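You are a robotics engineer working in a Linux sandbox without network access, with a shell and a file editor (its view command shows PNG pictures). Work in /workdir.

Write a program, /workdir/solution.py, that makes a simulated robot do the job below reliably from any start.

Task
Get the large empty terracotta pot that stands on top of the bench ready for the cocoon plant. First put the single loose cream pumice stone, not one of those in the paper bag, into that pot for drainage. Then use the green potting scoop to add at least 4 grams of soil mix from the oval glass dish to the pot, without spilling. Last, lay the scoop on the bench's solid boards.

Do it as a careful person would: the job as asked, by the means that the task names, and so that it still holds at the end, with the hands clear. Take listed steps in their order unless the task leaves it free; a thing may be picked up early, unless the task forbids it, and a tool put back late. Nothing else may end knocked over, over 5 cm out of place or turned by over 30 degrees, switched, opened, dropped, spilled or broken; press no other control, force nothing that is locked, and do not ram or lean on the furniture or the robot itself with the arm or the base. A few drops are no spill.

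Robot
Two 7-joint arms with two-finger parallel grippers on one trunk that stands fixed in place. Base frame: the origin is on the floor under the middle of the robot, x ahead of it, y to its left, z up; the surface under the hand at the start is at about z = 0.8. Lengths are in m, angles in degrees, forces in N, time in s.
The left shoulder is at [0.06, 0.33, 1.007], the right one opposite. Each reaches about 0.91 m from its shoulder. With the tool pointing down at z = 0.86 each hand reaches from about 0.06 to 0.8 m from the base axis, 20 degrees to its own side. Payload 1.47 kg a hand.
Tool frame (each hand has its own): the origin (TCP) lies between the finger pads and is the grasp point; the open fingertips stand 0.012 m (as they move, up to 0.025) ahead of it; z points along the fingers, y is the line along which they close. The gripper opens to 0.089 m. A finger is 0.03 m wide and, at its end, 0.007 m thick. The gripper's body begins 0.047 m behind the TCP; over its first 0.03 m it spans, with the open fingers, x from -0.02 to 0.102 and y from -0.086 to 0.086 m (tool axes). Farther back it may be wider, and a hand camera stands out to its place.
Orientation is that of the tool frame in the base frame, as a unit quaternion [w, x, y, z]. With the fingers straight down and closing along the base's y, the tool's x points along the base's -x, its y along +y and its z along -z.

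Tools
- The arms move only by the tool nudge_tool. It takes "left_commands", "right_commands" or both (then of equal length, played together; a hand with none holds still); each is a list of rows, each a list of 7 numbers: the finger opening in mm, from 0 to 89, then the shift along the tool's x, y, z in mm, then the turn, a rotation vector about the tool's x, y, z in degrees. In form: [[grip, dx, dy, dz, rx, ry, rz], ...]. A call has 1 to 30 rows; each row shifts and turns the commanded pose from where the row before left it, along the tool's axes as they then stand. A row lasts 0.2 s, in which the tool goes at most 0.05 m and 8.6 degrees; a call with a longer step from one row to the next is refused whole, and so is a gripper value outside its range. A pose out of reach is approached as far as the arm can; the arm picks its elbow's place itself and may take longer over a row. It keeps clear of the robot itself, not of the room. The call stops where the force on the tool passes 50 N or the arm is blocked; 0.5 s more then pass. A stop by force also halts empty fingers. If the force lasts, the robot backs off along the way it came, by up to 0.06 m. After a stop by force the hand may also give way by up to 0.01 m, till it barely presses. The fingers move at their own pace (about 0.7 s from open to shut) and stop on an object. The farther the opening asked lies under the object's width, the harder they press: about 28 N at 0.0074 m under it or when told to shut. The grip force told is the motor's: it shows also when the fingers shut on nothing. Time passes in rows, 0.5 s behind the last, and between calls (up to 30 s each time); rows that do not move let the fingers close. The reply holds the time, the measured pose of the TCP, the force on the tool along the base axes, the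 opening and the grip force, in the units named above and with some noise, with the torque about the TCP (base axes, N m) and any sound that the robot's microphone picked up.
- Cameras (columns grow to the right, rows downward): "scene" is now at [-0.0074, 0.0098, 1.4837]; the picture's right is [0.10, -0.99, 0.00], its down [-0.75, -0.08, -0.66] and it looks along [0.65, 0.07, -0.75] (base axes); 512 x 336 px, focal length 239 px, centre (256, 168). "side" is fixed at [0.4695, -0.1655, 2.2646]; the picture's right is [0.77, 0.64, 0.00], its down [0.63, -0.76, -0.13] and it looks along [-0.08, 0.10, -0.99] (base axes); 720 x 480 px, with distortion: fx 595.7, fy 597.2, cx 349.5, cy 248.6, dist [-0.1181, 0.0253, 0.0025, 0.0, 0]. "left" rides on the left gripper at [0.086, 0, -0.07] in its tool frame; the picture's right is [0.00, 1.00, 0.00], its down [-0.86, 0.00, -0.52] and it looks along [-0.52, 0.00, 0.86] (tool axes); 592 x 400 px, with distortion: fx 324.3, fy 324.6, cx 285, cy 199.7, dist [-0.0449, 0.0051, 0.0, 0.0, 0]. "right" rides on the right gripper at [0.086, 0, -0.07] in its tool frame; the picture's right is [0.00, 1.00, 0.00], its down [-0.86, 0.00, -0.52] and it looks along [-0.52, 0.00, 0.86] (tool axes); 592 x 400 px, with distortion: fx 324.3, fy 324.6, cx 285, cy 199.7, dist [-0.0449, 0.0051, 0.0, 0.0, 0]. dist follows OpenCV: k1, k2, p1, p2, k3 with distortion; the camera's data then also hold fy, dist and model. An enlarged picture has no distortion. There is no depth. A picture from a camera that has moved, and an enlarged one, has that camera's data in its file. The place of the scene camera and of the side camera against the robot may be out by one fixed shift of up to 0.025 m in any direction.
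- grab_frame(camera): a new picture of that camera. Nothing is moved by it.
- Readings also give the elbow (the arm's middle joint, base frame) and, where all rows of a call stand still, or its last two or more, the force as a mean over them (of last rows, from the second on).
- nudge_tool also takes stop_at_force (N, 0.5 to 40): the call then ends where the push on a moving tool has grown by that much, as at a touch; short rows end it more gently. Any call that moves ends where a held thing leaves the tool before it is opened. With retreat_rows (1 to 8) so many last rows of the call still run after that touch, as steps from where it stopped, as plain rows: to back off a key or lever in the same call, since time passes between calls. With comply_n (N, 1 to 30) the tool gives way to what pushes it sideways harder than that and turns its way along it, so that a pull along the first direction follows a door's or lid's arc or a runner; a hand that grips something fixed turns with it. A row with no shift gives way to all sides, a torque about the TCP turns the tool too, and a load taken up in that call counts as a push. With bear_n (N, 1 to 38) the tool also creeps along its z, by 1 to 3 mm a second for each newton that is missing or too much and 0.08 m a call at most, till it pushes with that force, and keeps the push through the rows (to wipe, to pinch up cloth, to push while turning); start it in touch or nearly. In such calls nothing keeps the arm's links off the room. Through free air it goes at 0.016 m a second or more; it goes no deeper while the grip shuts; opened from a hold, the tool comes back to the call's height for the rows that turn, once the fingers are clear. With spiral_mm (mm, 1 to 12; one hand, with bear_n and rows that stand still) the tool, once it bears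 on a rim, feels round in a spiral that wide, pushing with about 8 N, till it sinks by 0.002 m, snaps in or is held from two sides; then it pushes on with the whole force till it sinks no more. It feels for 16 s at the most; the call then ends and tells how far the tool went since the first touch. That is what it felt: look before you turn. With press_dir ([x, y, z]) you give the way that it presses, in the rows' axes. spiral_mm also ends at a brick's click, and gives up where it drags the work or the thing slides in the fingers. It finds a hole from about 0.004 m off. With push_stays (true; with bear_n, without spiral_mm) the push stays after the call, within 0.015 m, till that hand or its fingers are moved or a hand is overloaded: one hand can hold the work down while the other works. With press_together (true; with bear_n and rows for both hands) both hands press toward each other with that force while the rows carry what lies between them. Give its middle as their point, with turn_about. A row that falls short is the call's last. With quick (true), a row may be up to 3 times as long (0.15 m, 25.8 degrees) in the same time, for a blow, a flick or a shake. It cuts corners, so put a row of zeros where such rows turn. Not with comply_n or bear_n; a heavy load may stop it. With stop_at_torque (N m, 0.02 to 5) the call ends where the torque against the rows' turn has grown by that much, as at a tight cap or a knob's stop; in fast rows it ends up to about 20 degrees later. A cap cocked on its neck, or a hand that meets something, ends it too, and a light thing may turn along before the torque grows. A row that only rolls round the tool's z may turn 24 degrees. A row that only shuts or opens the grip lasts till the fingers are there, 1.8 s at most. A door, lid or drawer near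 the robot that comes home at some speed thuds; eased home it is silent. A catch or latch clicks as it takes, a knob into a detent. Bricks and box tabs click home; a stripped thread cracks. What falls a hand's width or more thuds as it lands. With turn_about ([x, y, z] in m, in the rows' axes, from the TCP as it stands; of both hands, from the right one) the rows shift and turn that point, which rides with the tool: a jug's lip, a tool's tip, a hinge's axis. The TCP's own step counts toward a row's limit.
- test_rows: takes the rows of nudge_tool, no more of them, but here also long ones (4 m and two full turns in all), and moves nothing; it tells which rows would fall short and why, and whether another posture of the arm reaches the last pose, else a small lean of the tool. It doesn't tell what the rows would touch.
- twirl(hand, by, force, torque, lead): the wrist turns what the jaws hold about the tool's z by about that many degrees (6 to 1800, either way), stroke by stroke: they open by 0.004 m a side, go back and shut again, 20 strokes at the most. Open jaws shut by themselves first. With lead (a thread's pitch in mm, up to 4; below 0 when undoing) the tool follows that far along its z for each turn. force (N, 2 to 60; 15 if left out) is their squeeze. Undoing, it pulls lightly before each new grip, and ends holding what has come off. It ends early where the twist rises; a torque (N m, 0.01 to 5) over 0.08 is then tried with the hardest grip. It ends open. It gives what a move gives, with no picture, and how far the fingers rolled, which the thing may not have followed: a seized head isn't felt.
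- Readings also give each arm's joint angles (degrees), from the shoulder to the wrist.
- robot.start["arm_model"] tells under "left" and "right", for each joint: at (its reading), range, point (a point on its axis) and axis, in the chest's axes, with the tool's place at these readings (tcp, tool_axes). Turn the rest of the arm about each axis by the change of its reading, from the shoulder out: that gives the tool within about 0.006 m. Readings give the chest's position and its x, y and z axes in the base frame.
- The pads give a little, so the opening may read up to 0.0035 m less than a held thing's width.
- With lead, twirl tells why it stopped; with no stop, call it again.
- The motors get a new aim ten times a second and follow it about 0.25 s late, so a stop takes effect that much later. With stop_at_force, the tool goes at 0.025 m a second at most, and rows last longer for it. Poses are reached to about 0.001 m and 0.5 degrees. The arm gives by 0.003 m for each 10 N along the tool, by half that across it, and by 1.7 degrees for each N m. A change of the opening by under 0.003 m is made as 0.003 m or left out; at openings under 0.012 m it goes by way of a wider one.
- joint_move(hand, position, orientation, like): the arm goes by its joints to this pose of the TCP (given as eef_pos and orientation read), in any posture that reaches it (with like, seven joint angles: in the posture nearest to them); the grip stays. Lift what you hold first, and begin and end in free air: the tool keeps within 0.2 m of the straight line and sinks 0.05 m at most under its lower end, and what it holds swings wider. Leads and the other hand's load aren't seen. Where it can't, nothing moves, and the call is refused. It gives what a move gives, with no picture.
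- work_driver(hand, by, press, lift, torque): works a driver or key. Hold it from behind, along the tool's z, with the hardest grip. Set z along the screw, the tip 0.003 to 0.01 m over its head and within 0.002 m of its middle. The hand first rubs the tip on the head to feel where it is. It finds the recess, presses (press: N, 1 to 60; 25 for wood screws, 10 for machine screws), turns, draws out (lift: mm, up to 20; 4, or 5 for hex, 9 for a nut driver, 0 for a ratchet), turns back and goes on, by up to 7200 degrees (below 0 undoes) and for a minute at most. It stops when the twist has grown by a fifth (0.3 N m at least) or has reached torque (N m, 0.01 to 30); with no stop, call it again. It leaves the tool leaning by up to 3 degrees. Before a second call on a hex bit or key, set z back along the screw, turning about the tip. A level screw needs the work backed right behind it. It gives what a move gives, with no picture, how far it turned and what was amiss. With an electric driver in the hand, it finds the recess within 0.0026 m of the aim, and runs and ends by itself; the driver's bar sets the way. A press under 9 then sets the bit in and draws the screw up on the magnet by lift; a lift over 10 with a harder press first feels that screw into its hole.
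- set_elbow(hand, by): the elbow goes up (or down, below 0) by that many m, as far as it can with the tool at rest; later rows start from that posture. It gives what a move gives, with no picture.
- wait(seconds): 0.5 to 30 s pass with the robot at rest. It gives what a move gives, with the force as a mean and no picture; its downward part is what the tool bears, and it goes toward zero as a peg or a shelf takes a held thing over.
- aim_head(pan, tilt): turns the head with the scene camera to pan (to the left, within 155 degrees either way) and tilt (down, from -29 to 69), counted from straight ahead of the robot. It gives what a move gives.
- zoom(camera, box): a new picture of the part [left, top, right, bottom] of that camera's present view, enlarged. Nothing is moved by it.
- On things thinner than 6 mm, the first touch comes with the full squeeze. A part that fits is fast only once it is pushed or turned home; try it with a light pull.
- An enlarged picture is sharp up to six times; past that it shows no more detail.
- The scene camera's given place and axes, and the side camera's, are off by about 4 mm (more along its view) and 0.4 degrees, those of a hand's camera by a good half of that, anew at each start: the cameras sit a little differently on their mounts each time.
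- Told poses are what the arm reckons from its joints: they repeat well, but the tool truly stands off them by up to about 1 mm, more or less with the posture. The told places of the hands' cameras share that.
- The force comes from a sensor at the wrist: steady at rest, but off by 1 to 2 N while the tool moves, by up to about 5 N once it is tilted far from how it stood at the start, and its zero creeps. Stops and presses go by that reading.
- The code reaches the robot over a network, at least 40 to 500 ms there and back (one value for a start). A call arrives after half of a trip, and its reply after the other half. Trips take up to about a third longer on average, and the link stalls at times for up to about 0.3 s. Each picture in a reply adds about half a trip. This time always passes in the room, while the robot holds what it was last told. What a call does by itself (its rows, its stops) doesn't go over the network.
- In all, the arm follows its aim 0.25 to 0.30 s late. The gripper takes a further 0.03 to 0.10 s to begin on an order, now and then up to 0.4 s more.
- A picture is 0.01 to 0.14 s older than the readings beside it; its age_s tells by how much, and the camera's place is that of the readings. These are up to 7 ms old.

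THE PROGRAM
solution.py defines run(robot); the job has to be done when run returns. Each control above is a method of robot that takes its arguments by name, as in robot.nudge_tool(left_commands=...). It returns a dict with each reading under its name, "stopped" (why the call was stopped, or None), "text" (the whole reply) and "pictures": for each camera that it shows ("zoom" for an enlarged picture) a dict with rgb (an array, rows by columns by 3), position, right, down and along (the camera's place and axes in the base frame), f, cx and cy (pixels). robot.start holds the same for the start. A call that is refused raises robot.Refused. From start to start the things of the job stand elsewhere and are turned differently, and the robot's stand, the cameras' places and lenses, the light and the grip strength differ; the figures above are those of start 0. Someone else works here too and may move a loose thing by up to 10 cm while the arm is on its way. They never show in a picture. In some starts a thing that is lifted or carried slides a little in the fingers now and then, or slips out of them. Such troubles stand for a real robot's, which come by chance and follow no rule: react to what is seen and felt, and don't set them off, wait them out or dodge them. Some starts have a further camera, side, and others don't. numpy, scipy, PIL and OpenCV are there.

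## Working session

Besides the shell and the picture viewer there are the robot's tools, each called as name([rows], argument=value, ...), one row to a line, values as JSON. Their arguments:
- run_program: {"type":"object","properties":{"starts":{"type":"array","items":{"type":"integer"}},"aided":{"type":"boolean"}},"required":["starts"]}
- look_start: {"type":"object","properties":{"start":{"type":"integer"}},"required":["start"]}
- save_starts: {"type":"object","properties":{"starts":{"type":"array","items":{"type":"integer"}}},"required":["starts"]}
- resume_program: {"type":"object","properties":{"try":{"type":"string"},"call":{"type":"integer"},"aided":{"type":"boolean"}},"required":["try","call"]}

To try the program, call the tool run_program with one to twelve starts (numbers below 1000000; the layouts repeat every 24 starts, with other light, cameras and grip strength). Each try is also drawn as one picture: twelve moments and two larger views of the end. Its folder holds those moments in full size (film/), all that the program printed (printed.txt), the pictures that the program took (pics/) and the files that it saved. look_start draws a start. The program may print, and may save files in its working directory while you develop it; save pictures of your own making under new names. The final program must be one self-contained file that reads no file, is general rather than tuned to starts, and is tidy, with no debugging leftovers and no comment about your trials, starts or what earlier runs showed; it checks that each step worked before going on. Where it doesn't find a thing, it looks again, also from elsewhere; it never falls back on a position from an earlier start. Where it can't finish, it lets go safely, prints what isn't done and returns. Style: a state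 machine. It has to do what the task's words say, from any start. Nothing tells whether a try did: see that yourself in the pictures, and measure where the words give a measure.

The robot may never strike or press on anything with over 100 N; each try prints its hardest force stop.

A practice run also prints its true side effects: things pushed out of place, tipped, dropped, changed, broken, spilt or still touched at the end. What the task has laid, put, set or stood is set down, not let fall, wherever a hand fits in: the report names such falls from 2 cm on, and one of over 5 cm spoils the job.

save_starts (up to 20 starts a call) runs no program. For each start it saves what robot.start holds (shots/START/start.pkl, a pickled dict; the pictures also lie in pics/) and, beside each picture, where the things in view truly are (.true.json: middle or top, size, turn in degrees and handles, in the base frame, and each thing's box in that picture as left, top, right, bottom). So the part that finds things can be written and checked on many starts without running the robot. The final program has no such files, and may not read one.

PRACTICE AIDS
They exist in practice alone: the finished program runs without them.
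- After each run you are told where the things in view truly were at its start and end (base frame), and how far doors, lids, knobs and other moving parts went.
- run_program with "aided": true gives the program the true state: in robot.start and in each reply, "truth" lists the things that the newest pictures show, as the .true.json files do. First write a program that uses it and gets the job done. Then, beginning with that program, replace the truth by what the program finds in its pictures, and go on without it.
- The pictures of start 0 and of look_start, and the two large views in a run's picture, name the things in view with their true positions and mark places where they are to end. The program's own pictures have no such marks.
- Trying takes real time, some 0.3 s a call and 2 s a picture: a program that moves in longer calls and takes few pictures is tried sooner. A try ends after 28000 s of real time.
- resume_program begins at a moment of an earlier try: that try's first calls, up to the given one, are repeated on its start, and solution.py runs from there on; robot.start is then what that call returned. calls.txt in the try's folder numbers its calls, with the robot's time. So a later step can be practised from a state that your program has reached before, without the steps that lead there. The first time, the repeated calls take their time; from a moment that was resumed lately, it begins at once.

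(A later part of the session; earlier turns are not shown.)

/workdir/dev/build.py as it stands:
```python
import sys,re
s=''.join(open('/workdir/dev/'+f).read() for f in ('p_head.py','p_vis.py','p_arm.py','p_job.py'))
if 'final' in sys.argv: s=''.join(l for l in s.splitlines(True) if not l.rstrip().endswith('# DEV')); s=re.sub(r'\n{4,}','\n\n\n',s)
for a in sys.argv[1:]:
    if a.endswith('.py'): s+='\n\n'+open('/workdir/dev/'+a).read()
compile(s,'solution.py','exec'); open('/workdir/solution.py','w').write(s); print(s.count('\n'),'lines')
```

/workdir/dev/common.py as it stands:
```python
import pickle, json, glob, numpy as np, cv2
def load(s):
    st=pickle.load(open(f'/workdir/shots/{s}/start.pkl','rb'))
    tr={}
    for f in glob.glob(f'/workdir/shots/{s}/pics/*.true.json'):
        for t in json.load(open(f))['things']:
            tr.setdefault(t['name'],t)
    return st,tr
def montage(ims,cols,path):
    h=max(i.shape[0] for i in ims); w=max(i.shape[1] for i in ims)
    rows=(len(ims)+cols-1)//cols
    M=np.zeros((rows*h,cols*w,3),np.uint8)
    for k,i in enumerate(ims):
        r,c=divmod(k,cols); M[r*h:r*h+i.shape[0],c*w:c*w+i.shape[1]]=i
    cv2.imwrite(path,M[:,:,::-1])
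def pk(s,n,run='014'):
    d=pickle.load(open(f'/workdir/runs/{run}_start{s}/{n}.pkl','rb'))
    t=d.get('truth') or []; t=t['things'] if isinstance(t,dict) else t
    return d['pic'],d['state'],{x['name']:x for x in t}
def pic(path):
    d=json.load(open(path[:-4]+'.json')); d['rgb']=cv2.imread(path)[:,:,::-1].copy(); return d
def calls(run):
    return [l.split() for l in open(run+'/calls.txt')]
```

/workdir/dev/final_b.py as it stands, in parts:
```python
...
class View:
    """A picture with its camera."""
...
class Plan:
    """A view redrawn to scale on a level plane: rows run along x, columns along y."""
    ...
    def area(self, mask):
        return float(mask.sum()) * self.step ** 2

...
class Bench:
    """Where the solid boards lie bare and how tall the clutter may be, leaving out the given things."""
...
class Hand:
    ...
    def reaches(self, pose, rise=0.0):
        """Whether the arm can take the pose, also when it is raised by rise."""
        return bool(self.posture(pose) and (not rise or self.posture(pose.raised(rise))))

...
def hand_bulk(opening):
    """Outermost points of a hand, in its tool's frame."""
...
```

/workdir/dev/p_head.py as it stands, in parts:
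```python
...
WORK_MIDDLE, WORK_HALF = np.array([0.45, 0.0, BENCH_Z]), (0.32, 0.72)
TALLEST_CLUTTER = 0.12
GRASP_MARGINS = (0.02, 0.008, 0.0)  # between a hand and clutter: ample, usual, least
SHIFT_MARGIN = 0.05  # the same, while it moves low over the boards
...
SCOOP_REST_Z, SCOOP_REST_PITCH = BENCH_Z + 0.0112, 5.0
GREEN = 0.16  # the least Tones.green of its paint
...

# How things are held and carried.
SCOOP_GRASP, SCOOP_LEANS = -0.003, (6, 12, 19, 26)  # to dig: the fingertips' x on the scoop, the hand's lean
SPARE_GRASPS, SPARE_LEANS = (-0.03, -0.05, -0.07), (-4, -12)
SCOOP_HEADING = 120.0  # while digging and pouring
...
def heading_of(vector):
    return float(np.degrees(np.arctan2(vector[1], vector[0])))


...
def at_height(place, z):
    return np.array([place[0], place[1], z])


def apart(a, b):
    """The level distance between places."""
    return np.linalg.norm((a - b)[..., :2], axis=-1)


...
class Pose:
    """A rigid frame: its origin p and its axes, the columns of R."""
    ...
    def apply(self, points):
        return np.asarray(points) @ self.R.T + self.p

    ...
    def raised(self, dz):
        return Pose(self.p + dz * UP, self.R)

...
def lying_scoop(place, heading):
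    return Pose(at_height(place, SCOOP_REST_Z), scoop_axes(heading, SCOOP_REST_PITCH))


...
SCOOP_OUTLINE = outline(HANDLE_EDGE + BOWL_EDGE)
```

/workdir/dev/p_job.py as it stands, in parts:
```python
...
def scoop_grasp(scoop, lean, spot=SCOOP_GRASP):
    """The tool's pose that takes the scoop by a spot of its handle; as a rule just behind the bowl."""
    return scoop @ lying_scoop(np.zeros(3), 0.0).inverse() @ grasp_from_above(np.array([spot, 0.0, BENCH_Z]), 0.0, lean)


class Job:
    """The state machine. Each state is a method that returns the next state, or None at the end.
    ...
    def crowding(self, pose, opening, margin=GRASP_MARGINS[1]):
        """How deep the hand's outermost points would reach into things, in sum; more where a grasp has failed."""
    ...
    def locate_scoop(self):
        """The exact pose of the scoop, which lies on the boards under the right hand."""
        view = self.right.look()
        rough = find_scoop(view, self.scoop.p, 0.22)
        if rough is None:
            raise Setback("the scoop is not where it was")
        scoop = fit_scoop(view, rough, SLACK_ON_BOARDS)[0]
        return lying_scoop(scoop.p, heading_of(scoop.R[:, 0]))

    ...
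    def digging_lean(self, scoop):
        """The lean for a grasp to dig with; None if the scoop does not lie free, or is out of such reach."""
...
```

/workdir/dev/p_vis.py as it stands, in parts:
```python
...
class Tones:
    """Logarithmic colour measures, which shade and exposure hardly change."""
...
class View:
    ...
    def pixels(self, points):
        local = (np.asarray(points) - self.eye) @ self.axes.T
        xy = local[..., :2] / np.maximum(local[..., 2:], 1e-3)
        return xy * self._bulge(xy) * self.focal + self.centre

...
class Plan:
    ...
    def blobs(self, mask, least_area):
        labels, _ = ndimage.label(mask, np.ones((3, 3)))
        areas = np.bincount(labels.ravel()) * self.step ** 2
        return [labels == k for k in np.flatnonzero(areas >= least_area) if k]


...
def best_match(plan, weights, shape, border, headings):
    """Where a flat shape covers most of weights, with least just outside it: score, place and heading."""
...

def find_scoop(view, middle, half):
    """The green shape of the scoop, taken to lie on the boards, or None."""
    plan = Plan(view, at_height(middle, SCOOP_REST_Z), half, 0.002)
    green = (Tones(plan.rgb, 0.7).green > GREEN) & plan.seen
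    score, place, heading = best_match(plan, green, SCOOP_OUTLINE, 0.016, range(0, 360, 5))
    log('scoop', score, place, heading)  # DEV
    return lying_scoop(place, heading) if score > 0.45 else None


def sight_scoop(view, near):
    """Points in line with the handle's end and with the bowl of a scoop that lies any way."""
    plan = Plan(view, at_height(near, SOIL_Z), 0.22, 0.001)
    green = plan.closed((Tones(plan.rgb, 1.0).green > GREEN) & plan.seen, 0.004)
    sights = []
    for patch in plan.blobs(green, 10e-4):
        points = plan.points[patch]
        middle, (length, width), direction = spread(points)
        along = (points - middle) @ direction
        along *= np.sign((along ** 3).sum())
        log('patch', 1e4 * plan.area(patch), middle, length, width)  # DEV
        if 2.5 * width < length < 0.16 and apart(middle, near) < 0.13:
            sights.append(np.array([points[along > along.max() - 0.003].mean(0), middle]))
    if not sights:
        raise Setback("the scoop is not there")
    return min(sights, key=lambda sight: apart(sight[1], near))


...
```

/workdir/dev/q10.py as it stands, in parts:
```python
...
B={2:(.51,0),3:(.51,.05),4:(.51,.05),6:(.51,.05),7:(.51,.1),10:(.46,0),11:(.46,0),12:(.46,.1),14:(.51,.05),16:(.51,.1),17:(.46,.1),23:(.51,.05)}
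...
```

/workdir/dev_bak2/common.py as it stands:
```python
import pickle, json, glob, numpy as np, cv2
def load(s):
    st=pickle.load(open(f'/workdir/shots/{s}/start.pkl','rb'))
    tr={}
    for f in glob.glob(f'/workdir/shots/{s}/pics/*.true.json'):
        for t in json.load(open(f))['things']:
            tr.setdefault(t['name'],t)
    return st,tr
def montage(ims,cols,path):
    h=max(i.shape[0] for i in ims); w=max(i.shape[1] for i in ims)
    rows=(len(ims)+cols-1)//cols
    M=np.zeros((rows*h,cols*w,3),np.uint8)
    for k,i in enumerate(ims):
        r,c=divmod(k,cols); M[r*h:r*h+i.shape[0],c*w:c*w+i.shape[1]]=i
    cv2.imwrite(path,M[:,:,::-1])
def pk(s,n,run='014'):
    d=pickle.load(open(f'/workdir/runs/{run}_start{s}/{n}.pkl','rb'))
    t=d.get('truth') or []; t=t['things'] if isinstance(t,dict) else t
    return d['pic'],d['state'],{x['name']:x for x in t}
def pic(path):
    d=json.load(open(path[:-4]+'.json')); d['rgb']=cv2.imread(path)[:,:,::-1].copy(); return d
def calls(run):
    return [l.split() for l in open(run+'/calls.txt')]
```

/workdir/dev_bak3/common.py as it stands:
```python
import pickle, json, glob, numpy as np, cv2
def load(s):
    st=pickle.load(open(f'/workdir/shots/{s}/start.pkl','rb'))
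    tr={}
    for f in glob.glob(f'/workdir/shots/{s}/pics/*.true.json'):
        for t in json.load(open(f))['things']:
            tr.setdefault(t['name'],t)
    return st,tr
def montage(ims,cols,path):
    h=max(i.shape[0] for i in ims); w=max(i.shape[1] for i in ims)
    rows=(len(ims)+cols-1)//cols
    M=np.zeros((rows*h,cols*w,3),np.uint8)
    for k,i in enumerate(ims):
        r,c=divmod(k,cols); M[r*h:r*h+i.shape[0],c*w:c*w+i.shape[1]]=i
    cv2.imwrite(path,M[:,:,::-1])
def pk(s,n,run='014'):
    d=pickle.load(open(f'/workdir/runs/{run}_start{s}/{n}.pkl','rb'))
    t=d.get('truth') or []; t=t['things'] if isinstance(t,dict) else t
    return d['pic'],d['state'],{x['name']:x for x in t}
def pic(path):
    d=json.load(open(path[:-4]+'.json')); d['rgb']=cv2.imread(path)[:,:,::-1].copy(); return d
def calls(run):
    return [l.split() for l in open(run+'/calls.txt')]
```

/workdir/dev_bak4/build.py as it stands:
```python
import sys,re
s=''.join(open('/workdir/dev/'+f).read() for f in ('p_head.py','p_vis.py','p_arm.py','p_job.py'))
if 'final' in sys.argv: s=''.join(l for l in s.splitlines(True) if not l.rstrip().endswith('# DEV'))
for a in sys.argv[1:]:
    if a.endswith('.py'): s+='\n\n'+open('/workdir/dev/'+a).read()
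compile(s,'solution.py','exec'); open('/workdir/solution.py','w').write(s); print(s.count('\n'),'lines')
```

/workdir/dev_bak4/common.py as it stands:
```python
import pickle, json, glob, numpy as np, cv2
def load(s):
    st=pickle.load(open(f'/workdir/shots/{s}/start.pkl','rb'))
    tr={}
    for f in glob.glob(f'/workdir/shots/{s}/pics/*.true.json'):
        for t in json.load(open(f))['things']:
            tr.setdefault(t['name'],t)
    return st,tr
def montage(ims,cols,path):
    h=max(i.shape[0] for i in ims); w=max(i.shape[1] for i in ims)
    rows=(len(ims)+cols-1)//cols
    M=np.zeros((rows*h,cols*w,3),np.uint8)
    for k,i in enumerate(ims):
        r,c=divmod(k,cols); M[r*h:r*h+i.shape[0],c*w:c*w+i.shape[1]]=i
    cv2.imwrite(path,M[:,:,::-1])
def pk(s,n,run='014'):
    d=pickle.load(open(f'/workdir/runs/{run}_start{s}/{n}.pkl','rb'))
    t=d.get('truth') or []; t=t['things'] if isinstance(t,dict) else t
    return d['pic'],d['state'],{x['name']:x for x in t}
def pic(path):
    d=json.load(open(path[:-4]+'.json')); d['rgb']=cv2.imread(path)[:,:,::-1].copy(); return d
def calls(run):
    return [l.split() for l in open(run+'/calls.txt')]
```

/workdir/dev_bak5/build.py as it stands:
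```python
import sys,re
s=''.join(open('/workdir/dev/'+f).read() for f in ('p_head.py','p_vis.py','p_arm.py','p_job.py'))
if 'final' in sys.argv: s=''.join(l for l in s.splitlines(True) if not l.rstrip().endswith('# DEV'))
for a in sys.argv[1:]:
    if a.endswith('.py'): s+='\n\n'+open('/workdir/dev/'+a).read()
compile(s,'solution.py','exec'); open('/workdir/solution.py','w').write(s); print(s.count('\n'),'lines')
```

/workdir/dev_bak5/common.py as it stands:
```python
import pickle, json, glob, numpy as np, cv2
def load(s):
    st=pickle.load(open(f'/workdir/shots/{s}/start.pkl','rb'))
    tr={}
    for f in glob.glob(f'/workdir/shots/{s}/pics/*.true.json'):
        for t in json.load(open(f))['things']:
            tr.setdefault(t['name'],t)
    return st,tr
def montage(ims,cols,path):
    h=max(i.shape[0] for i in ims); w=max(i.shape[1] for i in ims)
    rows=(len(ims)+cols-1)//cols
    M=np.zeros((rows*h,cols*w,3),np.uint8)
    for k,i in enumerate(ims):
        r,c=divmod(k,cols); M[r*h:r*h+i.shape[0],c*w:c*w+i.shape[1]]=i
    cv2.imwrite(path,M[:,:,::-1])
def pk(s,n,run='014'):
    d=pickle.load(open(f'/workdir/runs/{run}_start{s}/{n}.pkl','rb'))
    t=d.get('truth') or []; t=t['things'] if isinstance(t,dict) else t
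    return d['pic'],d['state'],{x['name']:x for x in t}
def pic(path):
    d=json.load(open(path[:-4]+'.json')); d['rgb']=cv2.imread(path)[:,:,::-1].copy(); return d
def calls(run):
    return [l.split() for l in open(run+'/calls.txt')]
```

```bash
cd /workdir/dev; cat > q11.py <<'E'
exec(open('q10.py').read().split("for s,f,sh,pot,dish,scoop,cream in cases:")[0])
import collections
T=collections.defaultdict(list)
for s,f,sh,pot,dish,scoop,cream in cases:
    v=S.View(pic(f)); v.eye+=sh; dish=S.Pose(*dish); scoop=S.Pose(*scoop)
    things=[np.vstack([S.at_height(pot,S.BENCH_Z+z)+r*S.CIRCLE for z,r in S.POT_PROFILE]),np.vstack([dish.raised(dz).apply(S.CIRCLE*S.DISH_HALF_AXES) for dz in (-0.03,0.012)]),scoop.apply(S.SCOOP_OUTLINE)]
    j=S.Job(types.SimpleNamespace(start=st)); j.bench=S.Bench(v,things); j.pot=pot; j.dish=dish
    c=np.r_[np.array(B.get(s%24,(.46,.05)))+[.115,-.385],0]
    def gap(p):
        pts=p.apply(S.hand_bulk(0.034)); out=[]
        for cc,r,z in ((c,0.058,0.917),(c+[0,-0.16,0],0.047,0.877),(pot,0.063,0.898)):
            a=S.apart(pts,cc)-r; b=pts[:,2]-z
            out.append(np.where((a>0)|(b>0),np.hypot(np.maximum(a,0),np.maximum(b,0)),np.maximum(a,b)).min())
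        return min(out)
    row={}
    for lean in (6,12,19,26):
        g=S.scoop_grasp(scoop,lean)
        row[lean]=(round(1000*gap(g)),[int(not j.crowding(g,S.SCOOP_OPENING,m)) for m in S.GRASP_MARGINS],int(j.right.reaches(g,0.22)))
    T[s%24].append((j.digging_lean(scoop),row,round(S.heading_of(scoop.R[:,0]))))
for k in sorted(T):
    ch=collections.Counter(x[0] for x in T[k])
    line='%2d h%4d %s'%(k,T[k][0][2],dict(ch))
    if set(ch)!={6}:
        for lean in (6,12,19,26): line+=' | L%d gap %d free %s reach %d'%(lean,min(x[1][lean][0] for x in T[k]),np.sum([x[1][lean][1] for x in T[k]],0),sum(x[1][lean][2] for x in T[k]))
    else: line+=' gap %d'%min(x[1][6][0] for x in T[k])
    print(line)
E
python q11.py 2>&1 | tail -26
```

```text
51 [ 0.575 -0.335  0.858]
 0 h   5 {6: 5} gap 13
 1 h-145 {6: 3} gap 38
 2 h -70 {6: 5} gap 117
 3 h  30 {6: 3} gap 75
 4 h 155 {6: 5} gap 56
 5 h   5 {6: 3} gap 94
 6 h -20 {6: 3} gap 30
 7 h  45 {6: 3} gap 36
 8 h-130 {6: 3} gap 32
 9 h-175 {6: 3} gap 15
10 h -95 {6: 3} gap 104
11 h 105 {6: 3} gap 117
12 h  80 {26: 1, 12: 1, 19: 2} | L6 gap 14 free [0 2 4] reach 4 | L12 gap 13 free [0 4 4] reach 4 | L19 gap 13 free [2 4 4] reach 4 | L26 gap 16 free [3 4 4] reach 4
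13 h 105 {6: 3} gap 78
14 h 125 {6: 4} gap 129
15 h 140 {6: 3} gap 69
16 h  35 {6: 3} gap 76
17 h -75 {6: 4, None: 1} | L6 gap 9 free [0 4 4] reach 5 | L12 gap 8 free [0 3 4] reach 5 | L19 gap 7 free [0 3 4] reach 5 | L26 gap 8 free [0 3 4] reach 5
18 h -50 {26: 2, 12: 1, 19: 1} | L6 gap 32 free [0 4 4] reach 4 | L12 gap 37 free [1 4 4] reach 4 | L19 gap 30 free [2 4 4] reach 4 | L26 gap 14 free [4 4 4] reach 4
19 h 105 {6: 4} gap 48
20 h -15 {6: 4} gap 19
21 h  55 {6: 4} gap 79
22 h -20 {6: 3} gap 64
23 h  30 {6: 4} gap 83
```

```bash
cd /workdir/dev; python - <<'E'
import re
s=open('p_head.py').read()
s=s.replace("SCOOP_GRASP, SCOOP_LEANS = -0.003, (6, 12, 19, 26)  # to dig: the fingertips' x on the scoop, the hand's lean\nSPARE_GRASPS, SPARE_LEANS = (-0.03, -0.05, -0.07), (-4, -12)",
"SCOOP_GRASP, SCOOP_LEANS = -0.003, (6, 12)  # to dig: the fingertips' x on the scoop, the hand's lean\nSPARE_GRASPS, SPARE_LEANS = (-0.03, -0.05, -0.07), (19, 26, -4, -12)")
open('p_head.py','w').write(s)
E
python build.py; cat > q12.py <<'E'
import sys,os,importlib.util
from common import *
os.makedirs('/tmp/q',exist_ok=True); os.chdir('/tmp/q')
spec=importlib.util.spec_from_file_location('S','/workdir/solution.py'); S=importlib.util.module_from_spec(spec); spec.loader.exec_module(S)
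S.log=lambda *a: print(*[np.round(x,3) if not isinstance(x,str) else x for x in a])
d='/workdir/runs/039_start390/pics/'
def V(n):
    try: return S.View(pic(d+n+'.png'))
    except Exception: return S.View(pic(d+n))
for n in ('100_scene','106_scene','108_scene'):
    print(n); S.find_scoop(V(n),S.WORK_MIDDLE,S.WORK_HALF)
for n in ('103_right','105_right'):
    v=V(n); print(n,np.round(v.eye,3))
    try: print(S.sight_scoop(v,np.array([0.471,-0.194,0.898])))
    except S.Setback as e: print(e)
E
python q12.py; grep -h "^scoop 0" ../runs/03[345]_*/log.txt ../runs/041*/log.txt | awk '{print $2}' | sort -n | head -20 | tr '\n' ' '; sed -n '/^def best_match/,/^def /p' p_vis.py; sed -n '/^def spread/,/^def /p' p_vis.py
```

```text
1270 lines
100_scene
scoop 0.575 [0.69  0.638 0.811] 50
106_scene
scoop 0.572 [0.678 0.652 0.811] 35
108_scene
scoop 0.574 [0.69  0.638 0.811] 50
103_right [ 0.474 -0.193  1.2  ]
patch 28.92 [ 0.538 -0.241  0.84 ] 0.043 0.026
the scoop is not there
105_right [0.373 0.101 1.2  ]
the scoop is not there
0.5734 0.5735 0.5748 0.5759 0.577 0.577 0.5772 0.5775 0.5776 0.5779 0.5782 0.5795 0.5796 0.581 0.5814 0.637 0.6509 0.6774 0.7812 0.8057 def best_match(plan, weights, shape, border, headings):
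    """Where a flat shape covers most of weights, with least just outside it: score, place and heading."""
    reach = int((np.abs(shape).max() * 1.05 + border) / plan.step) + 1
    best = (-1.0, None, None)
    for heading in headings:
        inside = np.zeros((2 * reach + 1,) * 2, np.uint8)
        corners = (shape @ turn("z", heading).T)[:, 1::-1] / plan.step + reach
        cv2.fillPoly(inside, [np.round(corners).astype(np.int32)], 1)
        outside = cv2.dilate(inside, plan.disc(border)) - inside
        kernel = (inside / inside.sum() - outside / outside.sum()).astype(np.float32)
        scores = cv2.filter2D(weights.astype(np.float32), -1, kernel, borderType=cv2.BORDER_CONSTANT)
        if scores.max() > best[0]:
            best = (scores.max(), plan.place(np.unravel_index(scores.argmax(), scores.shape)), heading)
    return best


def find_dish(view, middle, half):
def spread(points):
    """The middle of a patch of points, its half axes (long, short) as an ellipse, and its long direction."""
    values, vectors = np.linalg.eigh(np.cov(points[:, :2].T))
    return points.mean(0), 2 * np.sqrt(np.maximum(values[::-1], 0)), np.r_[vectors[:, 1], 0.0]


def hull(mask):
```

```bash
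cd /workdir/dev; sed -n '/    def blobs/,/^$/p' p_vis.py; python - <<'E'
s=open('p_vis.py').read()
s=s.replace("""    green = (Tones(plan.rgb, 0.7).green > GREEN) & plan.seen
    score, place""","""    green = (Tones(plan.rgb, 0.7).green > GREEN) & plan.seen
    for too_large in plan.blobs(green, 90e-4):
        green &= ~too_large
    score, place""")
s=s.replace("if 2.5 * width < length < 0.16","if 1.5 * width < length < 0.16")
open('p_vis.py','w').write(s)
E
python build.py; python q12.py; grep -H "^scoop 0\.[67]" ../runs/03[345]_*/log.txt | cut -c9-90; cat > q13.py <<'E'
exec(open('q12.py').read().split("d='/workdir")[0])
import glob
out=[]
S.log=lambda *a: out.append(a)
lo=[];fp=[]
for d in sorted(glob.glob('/workdir/runs/03[3-9]_*'))[::2]:
    fs=sorted(glob.glob(d+'/pics/*_scene.png')); f=[x for x in fs if int(os.path.basename(x)[:3])>3][1]
    try: v=S.View(pic(f))
    except Exception: v=S.View(pic(f[:-4]))
    sc=S.find_scoop(v,S.WORK_MIDDLE,S.WORK_HALF); lo.append(round(float(out[-1][1]),2))
    if sc is None: continue
    import cv2
    px=v.pixels(sc.apply(S.SCOOP_OUTLINE)).astype(np.int32); rgb=np.ascontiguousarray(v.rgb).copy()
    h=cv2.convexHull(px); cv2.fillConvexPoly(rgb,h,(200,180,150)); cv2.polylines(rgb,[h],True,(200,180,150),9); v.rgb=rgb
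    S.find_scoop(v,S.WORK_MIDDLE,S.WORK_HALF); fp.append((round(float(out[-1][1]),2),np.round(out[-1][2][:2],2).tolist()))
print('true',sorted(lo)[:8]); print('without the scoop',sorted(fp)[-8:])
E
python q13.py
```

```text
    def blobs(self, mask, least_area):
        labels, _ = ndimage.label(mask, np.ones((3, 3)))
        areas = np.bincount(labels.ravel()) * self.step ** 2
        return [labels == k for k in np.flatnonzero(areas >= least_area) if k]

1272 lines
100_scene
scoop 0.575 [0.69  0.638 0.811] 50
106_scene
scoop 0.572 [0.678 0.652 0.811] 35
108_scene
scoop 0.574 [0.69  0.638 0.811] 50
103_right [ 0.474 -0.193  1.2  ]
patch 28.92 [ 0.538 -0.241  0.84 ] 0.043 0.026
[[ 0.55738462 -0.29723077  0.84      ]
 [ 0.53846577 -0.2408157   0.84      ]]
105_right [0.373 0.101 1.2  ]
the scoop is not there
033_start336/log.txt:scoop 0.6774 (0.448 -0.328 0.8112) 115
035_start0/log.txt:scoop 0.637 (0.47 -0.29 0.8112) 140
035_start12/log.txt:scoop 0.6509 (0.48 -0.154 0.8112) 140
035_start14/log.txt:scoop 0.7812 (0.562 -0.196 0.8112) 120
true [0.84, 0.85, 0.86, 0.86, 0.87, 0.87, 0.87, 0.88]
without the scoop [(0.6, [0.68, 0.69]), (0.6, [0.74, 0.72]), (0.6, [0.77, 0.7]), (0.61, [0.73, 0.72]), (0.61, [0.74, 0.72]), (0.61, [0.74, 0.72]), (0.61, [0.77, 0.72]), (0.62, [0.75, 0.72])]
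```

```bash
cd /workdir/dev; cat > q14.py <<'E'
exec(open('q12.py').read().split("d='/workdir")[0])
import glob,cv2,collections
ims=[];A=[];Bg=[]
for d in sorted(glob.glob('/workdir/runs/03[3-9]_*'))[::3]:
    fs=sorted(glob.glob(d+'/pics/*_scene.png')); f=[x for x in fs if int(os.path.basename(x)[:3])>3][1]
    try: v=S.View(pic(f))
    except Exception: v=S.View(pic(f[:-4]))
    plan=S.Plan(v,S.at_height(S.WORK_MIDDLE,S.SCOOP_REST_Z),S.WORK_HALF,0.002)
    g=(S.Tones(plan.rgb,0.7).green>S.GREEN)&plan.seen
    for b in plan.blobs(g,12e-4):
        m=plan.points[b].mean(0); edge=bool(b[0].any() or b[-1].any() or b[:,0].any() or b[:,-1].any())
        (A if m[1]<0 and m[0]<0.6 else Bg).append((round(1e4*plan.area(b)),round(m[0],2),round(m[1],2),edge))
print('scoop',min(A),max(A),sum(a[3] for a in A)); print(sorted(Bg)[::2])
E
python q14.py | sed 's/np.float64//g'
```

```text
scoop (40, (0.29), (-0.38), False) (54, (0.44), (-0.36), False) 0
[(14, (0.68), (-0.66), False), (16, (0.69), (-0.64), False), (17, (0.67), (-0.61), False), (17, (0.7), (-0.64), False), (17, (0.71), (-0.63), False), (18, (0.68), (-0.63), False), (18, (0.69), (-0.63), False), (18, (0.7), (-0.56), False), (18, (0.74), (-0.61), True), (19, (0.69), (-0.63), False), (19, (0.72), (-0.56), False), (20, (0.73), (-0.57), False), (27, (0.75), (0.69), True), (32, (0.71), (0.7), True), (33, (0.73), (0.7), True), (37, (0.68), (0.7), True), (39, (0.71), (0.69), True), (40, (0.69), (0.69), True), (40, (0.72), (0.69), True), (41, (0.7), (0.69), True), (42, (0.73), (0.63), True)]
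```

```bash
cd /workdir/dev; python - <<'E'
s=open('p_vis.py').read()
s=s.replace("""    for too_large in plan.blobs(green, 90e-4):
        green &= ~too_large
""","""    reaches_in = ndimage.binary_propagation(np.zeros_like(green), mask=green, border_value=1)  # the watering can
    green &= ~reaches_in
""")
open('p_vis.py','w').write(s)
E
python build.py; python q12.py | head -6; python q13.py
cat > f_resume.py <<'E'
def run(robot):
    if "arm_model" not in robot.start:
        print("no arm model"); return
    job = Job(robot)
    job.stone_in_pot, job.poured, job.scoop_home = True, 12e-4, np.array([0.395, -0.336, SCOOP_REST_Z])
    def check_job():
        print("scoop laid")
    job.check_job = check_job
    job.run()
E
python build.py f_resume.py
```

```text
1272 lines
100_scene
scoop 0.575 [0.69  0.638 0.811] 50
106_scene
scoop 0.572 [0.678 0.652 0.811] 35
108_scene
scoop 0.574 [0.69  0.638 0.811] 50
true [0.84, 0.85, 0.86, 0.86, 0.87, 0.87, 0.87, 0.88]
without the scoop [(0.57, [0.62, 0.6]), (0.57, [0.65, 0.58]), (0.57, [0.67, 0.61]), (0.58, [0.66, 0.63]), (0.58, [0.67, 0.63]), (0.58, [0.68, 0.65]), (0.59, [0.64, 0.65]), (0.59, [0.65, 0.62])]
1283 lines
```

resume_program(try="039_start390", call=80)

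```text
start 390: the program ran to its end; ended at 202 s after 28 calls; force stops 0; side effects: none; picture: runs/042_start390/film.png
truly, at the start (base frame, m): pumice stone middle [0.468, 0.358, 0.811], turned 89.0 degrees; large terracotta pot middle [0.471, -0.194, 0.849], turned -80.0 degrees; green potting scoop middle [0.395, -0.336, 0.804], turned -19.0 degrees; oval glass dish middle [0.369, 0.105, 0.826], turned -80.0 degrees; potting bench top [0.51, 0.05, 0.8], turned -90.0 degrees; cream glazed pot middle [0.625, -0.335, 0.858], turned -90.0 degrees; shrivelled leaf middle [0.593, -0.182, 0.803], turned -55.0 degrees; cocoon plant leaf middle [0.578, -0.028, 0.805], turned 40.0 degrees; cocoon plant leaf middle [0.633, 0.041, 0.805], turned -70.0 degrees; cocoon plant leaf middle [0.622, -0.103, 0.805], turned -140.0 degrees; pebble cup middle [0.625, -0.495, 0.838], turned -90.0 degrees; sprung prong of the tweezer spoon middle [0.615, 0.261, 0.805], turned to -0.0 degrees (shut 0.0, open 15.0)
truly, at the end (base frame, m): pumice stone middle [0.466, -0.193, 0.817], turned 29.0 degrees; large terracotta pot middle [0.467, -0.194, 0.849], turned -82.0 degrees; green potting scoop middle [0.372, -0.404, 0.804], turned 71.0 degrees; oval glass dish middle [0.369, 0.105, 0.826], turned -80.0 degrees; potting bench top [0.51, 0.05, 0.8], turned -90.0 degrees; cream glazed pot middle [0.625, -0.335, 0.858], turned -90.0 degrees; pebble cup middle [0.625, -0.495, 0.838], turned -90.0 degrees; cloth drawer middle [0.467, -0.483, 0.705], slid to 0.0 (shut 0.0, open 0.32); lid middle [0.65, 0.605, 0.894], turned -90.0 degrees; shrivelled leaf middle [0.593, -0.182, 0.803], turned -55.0 degrees; fertiliser jar middle [0.65, 0.605, 0.849],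 turned -90.0 degrees; fertiliser saucer middle [0.675, 0.44, 0.809], turned -90.0 degrees; moisture meter middle [0.725, -0.668, 0.813], turned -90.0 degrees; pot saucer middle [0.625, -0.71, 0.81], turned -90.0 degrees; cocoon plant leaf middle [0.622, -0.103, 0.805], turned -140.0 degrees
truly, parts that move: sprung prong of the tweezer spoon turns from 0 (shut) to 15 (open) degrees: -0 at the start, -0 to -0 on the way, -0 at the end; label drawer slides from 0 (shut) to 320 (open) mm: 0 at the start, 0 to 0 on the way, 0 at the end; tool drawer slides from 0 (shut) to 320 (open) mm: 0 at the start, 0 to 0 on the way, 0 at the end; cloth drawer slides from 0 (shut) to 320 (open) mm: 0 at the start, 0 to 0 on the way, 0 at the end
scoop laid
```

View /workdir/runs/042_start390/film.png

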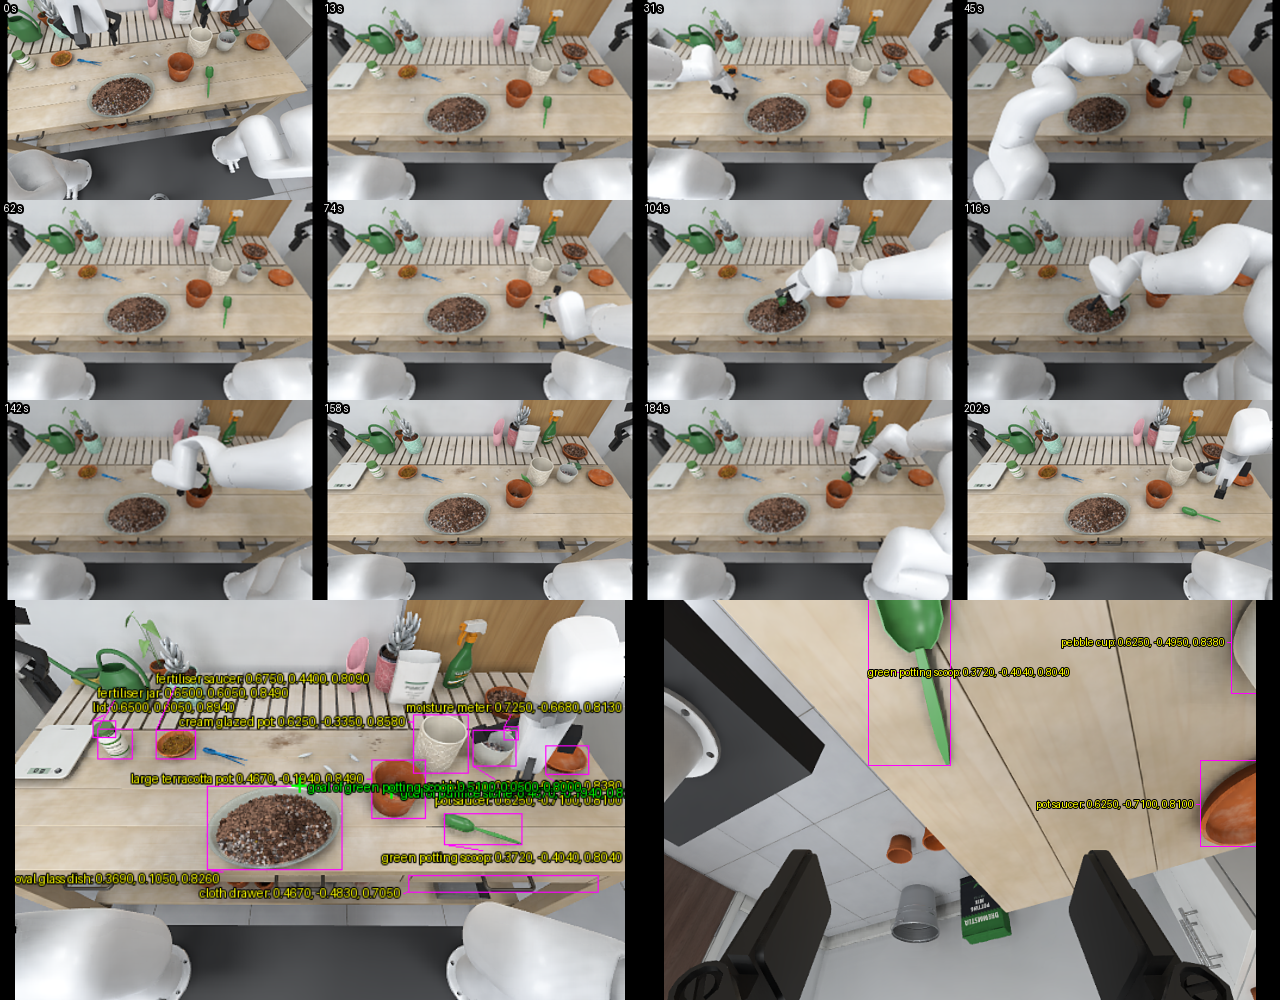

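```bash
cd /workdir/dev; sed -n '/== pick_scoop/,$p' ../runs/042_start390/log.txt | grep -v left | cut -c1-120 | head -44
```

```text
== pick_scoop 163.2
lean None
== fetch_scoop 163.2
  nudge t 165.9 right (0.4403 -0.4998 1.16) w 0.0889 F (0 0.1 0) (4 -10 -24 95 -4 94 -20) None
  joint t 167.8 right (0.4264 -0.2075 1.101) w 0.0889 (16 -37 2 136 1 57 -1) None
patch 28.83 (0.5383 -0.2407 0.84) 0.043 0.0256
  joint t 169.6 right (0.5023 -0.1819 1.101) w 0.0889 (16 -21 2 124 1 53 -1) None
patch 32.92 (0.5167 -0.2475 0.84) 0.0464 0.027
placed (0.5379 -0.2557 0.8811) 117.9 52.29
fetch -0.003 -12 0.0257
  nudge t 171.6 right (0.5021 -0.1819 1.101) w 0.0337 F (-0.3 -0.2 0) (16 -21 2 124 1 53 -1) None
  joint t 175 right (0.5435 -0.2657 1.05) w 0.0337 (-12 16 7 86 27 98 -125) None
  nudge t 176.4 right (0.5431 -0.2663 0.9752) w 0.0337 F (0.3 -0.7 0.9) (-12 18 7 96 27 88 -129) None
  nudge t 182.1 right (0.5435 -0.2668 0.8893) w 0.0337 F (-0.2 -0.3 0.8) (-12 23 7 103 27 77 -134) stopped in row 23 (ri
  nudge t 183 right (0.5438 -0.2669 0.8914) w 0.0337 F (0.4 -0.1 0.1) (-12 22 7 103 27 77 -134) None
  nudge t 184.4 right (0.5444 -0.2675 0.8923) w 0.0035 F (2.3 -2 1.9) (-12 22 7 103 27 77 -134) None
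  nudge t 185.8 right (0.5434 -0.2665 0.9114) w 0.0035 F (0.3 -0.6 -0.2) (-12 21 7 102 27 79 -133) None
inward (0 0 0)
  nudge t 187.9 right (0.544 -0.2682 1.041) w 0.0033 F (0.1 -0.1 0) (-13 16 8 88 27 97 -126) None
== lay_scoop 187.9
carry (-0.0558 -21.24 -3.798 136.6 -12.98 70.42 -58.36)
  nudge t 191.3 right (0.3949 -0.3971 0.9729) w 0.0033 F (-0.1 0 -0.3) (-20 -22 14 137 -6 69 -64) None
  nudge t 192.9 right (0.3949 -0.3963 0.8788) w 0.0033 F (0.5 0.4 0.1) (-20 -14 15 147 -9 52 -60) None
hold 0.4486 (0.016 0.0003 0.0122) -17.53 1.086 load 10.52
  nudge t 194.3 right (0.3883 -0.4069 0.8562) w 0.0033 F (0.3 0 0.1) (-21 -13 14 150 -12 47 -59) None
  nudge t 196.9 right (0.388 -0.4072 0.8308) w 0.0033 F (0 0.1 0.7) (-22 -9 14 151 -14 42 -57) stopped in row 9 (right h
  nudge t 198.3 right (0.3882 -0.4072 0.8308) w 0.0341 F (0.1 0.1 0.2) (-22 -9 14 151 -14 42 -56) None
  nudge t 199.9 right (0.3881 -0.4068 0.8615) w 0.0341 F (0.3 0.3 0.1) (-21 -14 14 150 -11 48 -59) None
  nudge t 201.7 right (0.3886 -0.4064 1.006) w 0.0889 F (0.2 0.2 0) (-18 -25 11 134 -8 74 -66) None
scoop 0.5462 (0.373 -0.41 0.8112) 70
== check_job 201.7
```

```bash
cd /workdir/dev; python - <<'E'
s=open('p_vis.py').read()
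old=s[s.index("    green = (Tones(plan.rgb, 0.7).green > GREEN) & plan.seen\n    reaches_in"):s.index("    score, place, heading = best_match(plan, green, SCOOP_OUTLINE")]
s=s.replace(old,"    green = (Tones(plan.rgb, 0.7).green > GREEN) & plan.seen & (plan.points[..., 1] < RIGHT_REACH_Y)\n")
s=s.replace('"""The green shape of the scoop, taken to lie on the boards, or None."""','"""The green shape of the scoop, taken to lie on the boards within the right hand\'s reach, or None."""')
open('p_vis.py','w').write(s)
s=open('p_head.py').read()
s=s.replace("TALLEST_CLUTTER = 0.12\n","RIGHT_REACH_Y = 0.45  # the right hand gets no farther to the left\nTALLEST_CLUTTER = 0.12\n")
open('p_head.py','w').write(s)
E
python build.py; python q12.py | head -6; python q13.py; diff <(cat p_head.b p_vis.b p_arm.b p_job.b) <(cat p_head.py p_vis.py p_arm.py p_job.py)
```

```text
1271 lines
100_scene
scoop 0.427 [ 0.554 -0.294  0.811] 25
106_scene
scoop 0.441 [ 0.554 -0.296  0.811] 25
108_scene
scoop 0.425 [ 0.646 -0.618  0.811] 0
true [0.84, 0.85, 0.86, 0.86, 0.87, 0.87, 0.87, 0.88]
without the scoop [(0.44, [0.62, -0.61]), (0.44, [0.66, -0.61]), (0.44, [0.67, -0.61]), (0.44, [0.68, -0.62]), (0.46, [0.63, -0.62]), (0.46, [0.68, -0.55]), (0.47, [0.63, -0.62]), (0.48, [0.68, -0.57])]
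21a22
> RIGHT_REACH_Y = 0.45  # the right hand gets no farther to the left
49,50c50,51
< SCOOP_GRASP, SCOOP_LEANS = -0.003, (26, 19, 12, 4)  # to dig: the fingertips' x on the scoop, the hand's lean
< SPARE_GRASPS, SPARE_LEANS = (-0.03, -0.05, -0.07), (-4, -12)
---
> SCOOP_GRASP, SCOOP_LEANS = -0.003, (6, 12)  # to dig: the fingertips' x on the scoop, the hand's lean
> SPARE_GRASPS, SPARE_LEANS = (-0.03, -0.05, -0.07), (19, 26, -4, -12)
392c393
<     """The green shape of the scoop, taken to lie on the boards, or None."""
---
>     """The green shape of the scoop, taken to lie on the boards within the right hand's reach, or None."""
394c395
<     green = (Tones(plan.rgb, 0.7).green > GREEN) & plan.seen
---
>     green = (Tones(plan.rgb, 0.7).green > GREEN) & plan.seen & (plan.points[..., 1] < RIGHT_REACH_Y)
411c412
<         if 2.5 * width < length < 0.16 and apart(middle, near) < 0.13:
---
>         if 1.5 * width < length < 0.16 and apart(middle, near) < 0.13:
```

```bash
cd /workdir/dev; python - <<'E'
s=open('p_vis.py').read()
s=s.replace("def find_scoop(view, middle, half):","def find_scoop(view, middle, half, likeness=0.58):")
s=s.replace("return lying_scoop(place, heading) if score > 0.45 else None","return lying_scoop(place, heading) if score > likeness else None")
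open('p_vis.py','w').write(s)
s=open('p_job.py').read()
s=s.replace("rough = find_scoop(view, self.scoop.p, 0.22)\n","rough = find_scoop(view, self.scoop.p, 0.22, 0.45)  # the view may show only a part of it\n")
open('p_job.py','w').write(s)
s=open('p_head.py').read()
s=s.replace("# How things are held and carried.\n","# How things are held and carried. To dig, the hand stands nearly square to the scoop: the pads then\n# hold the handle over their whole width, and the bowl's back stops it if it slides.\n")
s=s.replace("(6, 12)  # to dig: the fingertips' x","(6, 12)  # the fingertips' x")
s=s.replace("(19, 26, -4, -12)\n","(19, 26, -4, -12)  # only to fetch it\n")
open('p_head.py','w').write(s)
E
grep -n "find_scoop" p_*.py | cut -c1-130; python build.py final; cp ../solution.py final_c.py; awk 'length>120' ../solution.py | wc -l; grep -cE "DEV|log\(|open\(|imwrite" ../solution.py
```

```text
p_job.py:155:        self.scoop = find_scoop(view, WORK_MIDDLE, WORK_HALF)
p_job.py:290:        rough = find_scoop(view, self.scoop.p, 0.22, 0.45)  # the view may show only a part of it
p_job.py:310:        return self.search(find_scoop, "scoop", self.head_view())
p_vis.py:227:def find_scoop(view, middle, half, likeness=0.58):
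1242 lines
0
1
```

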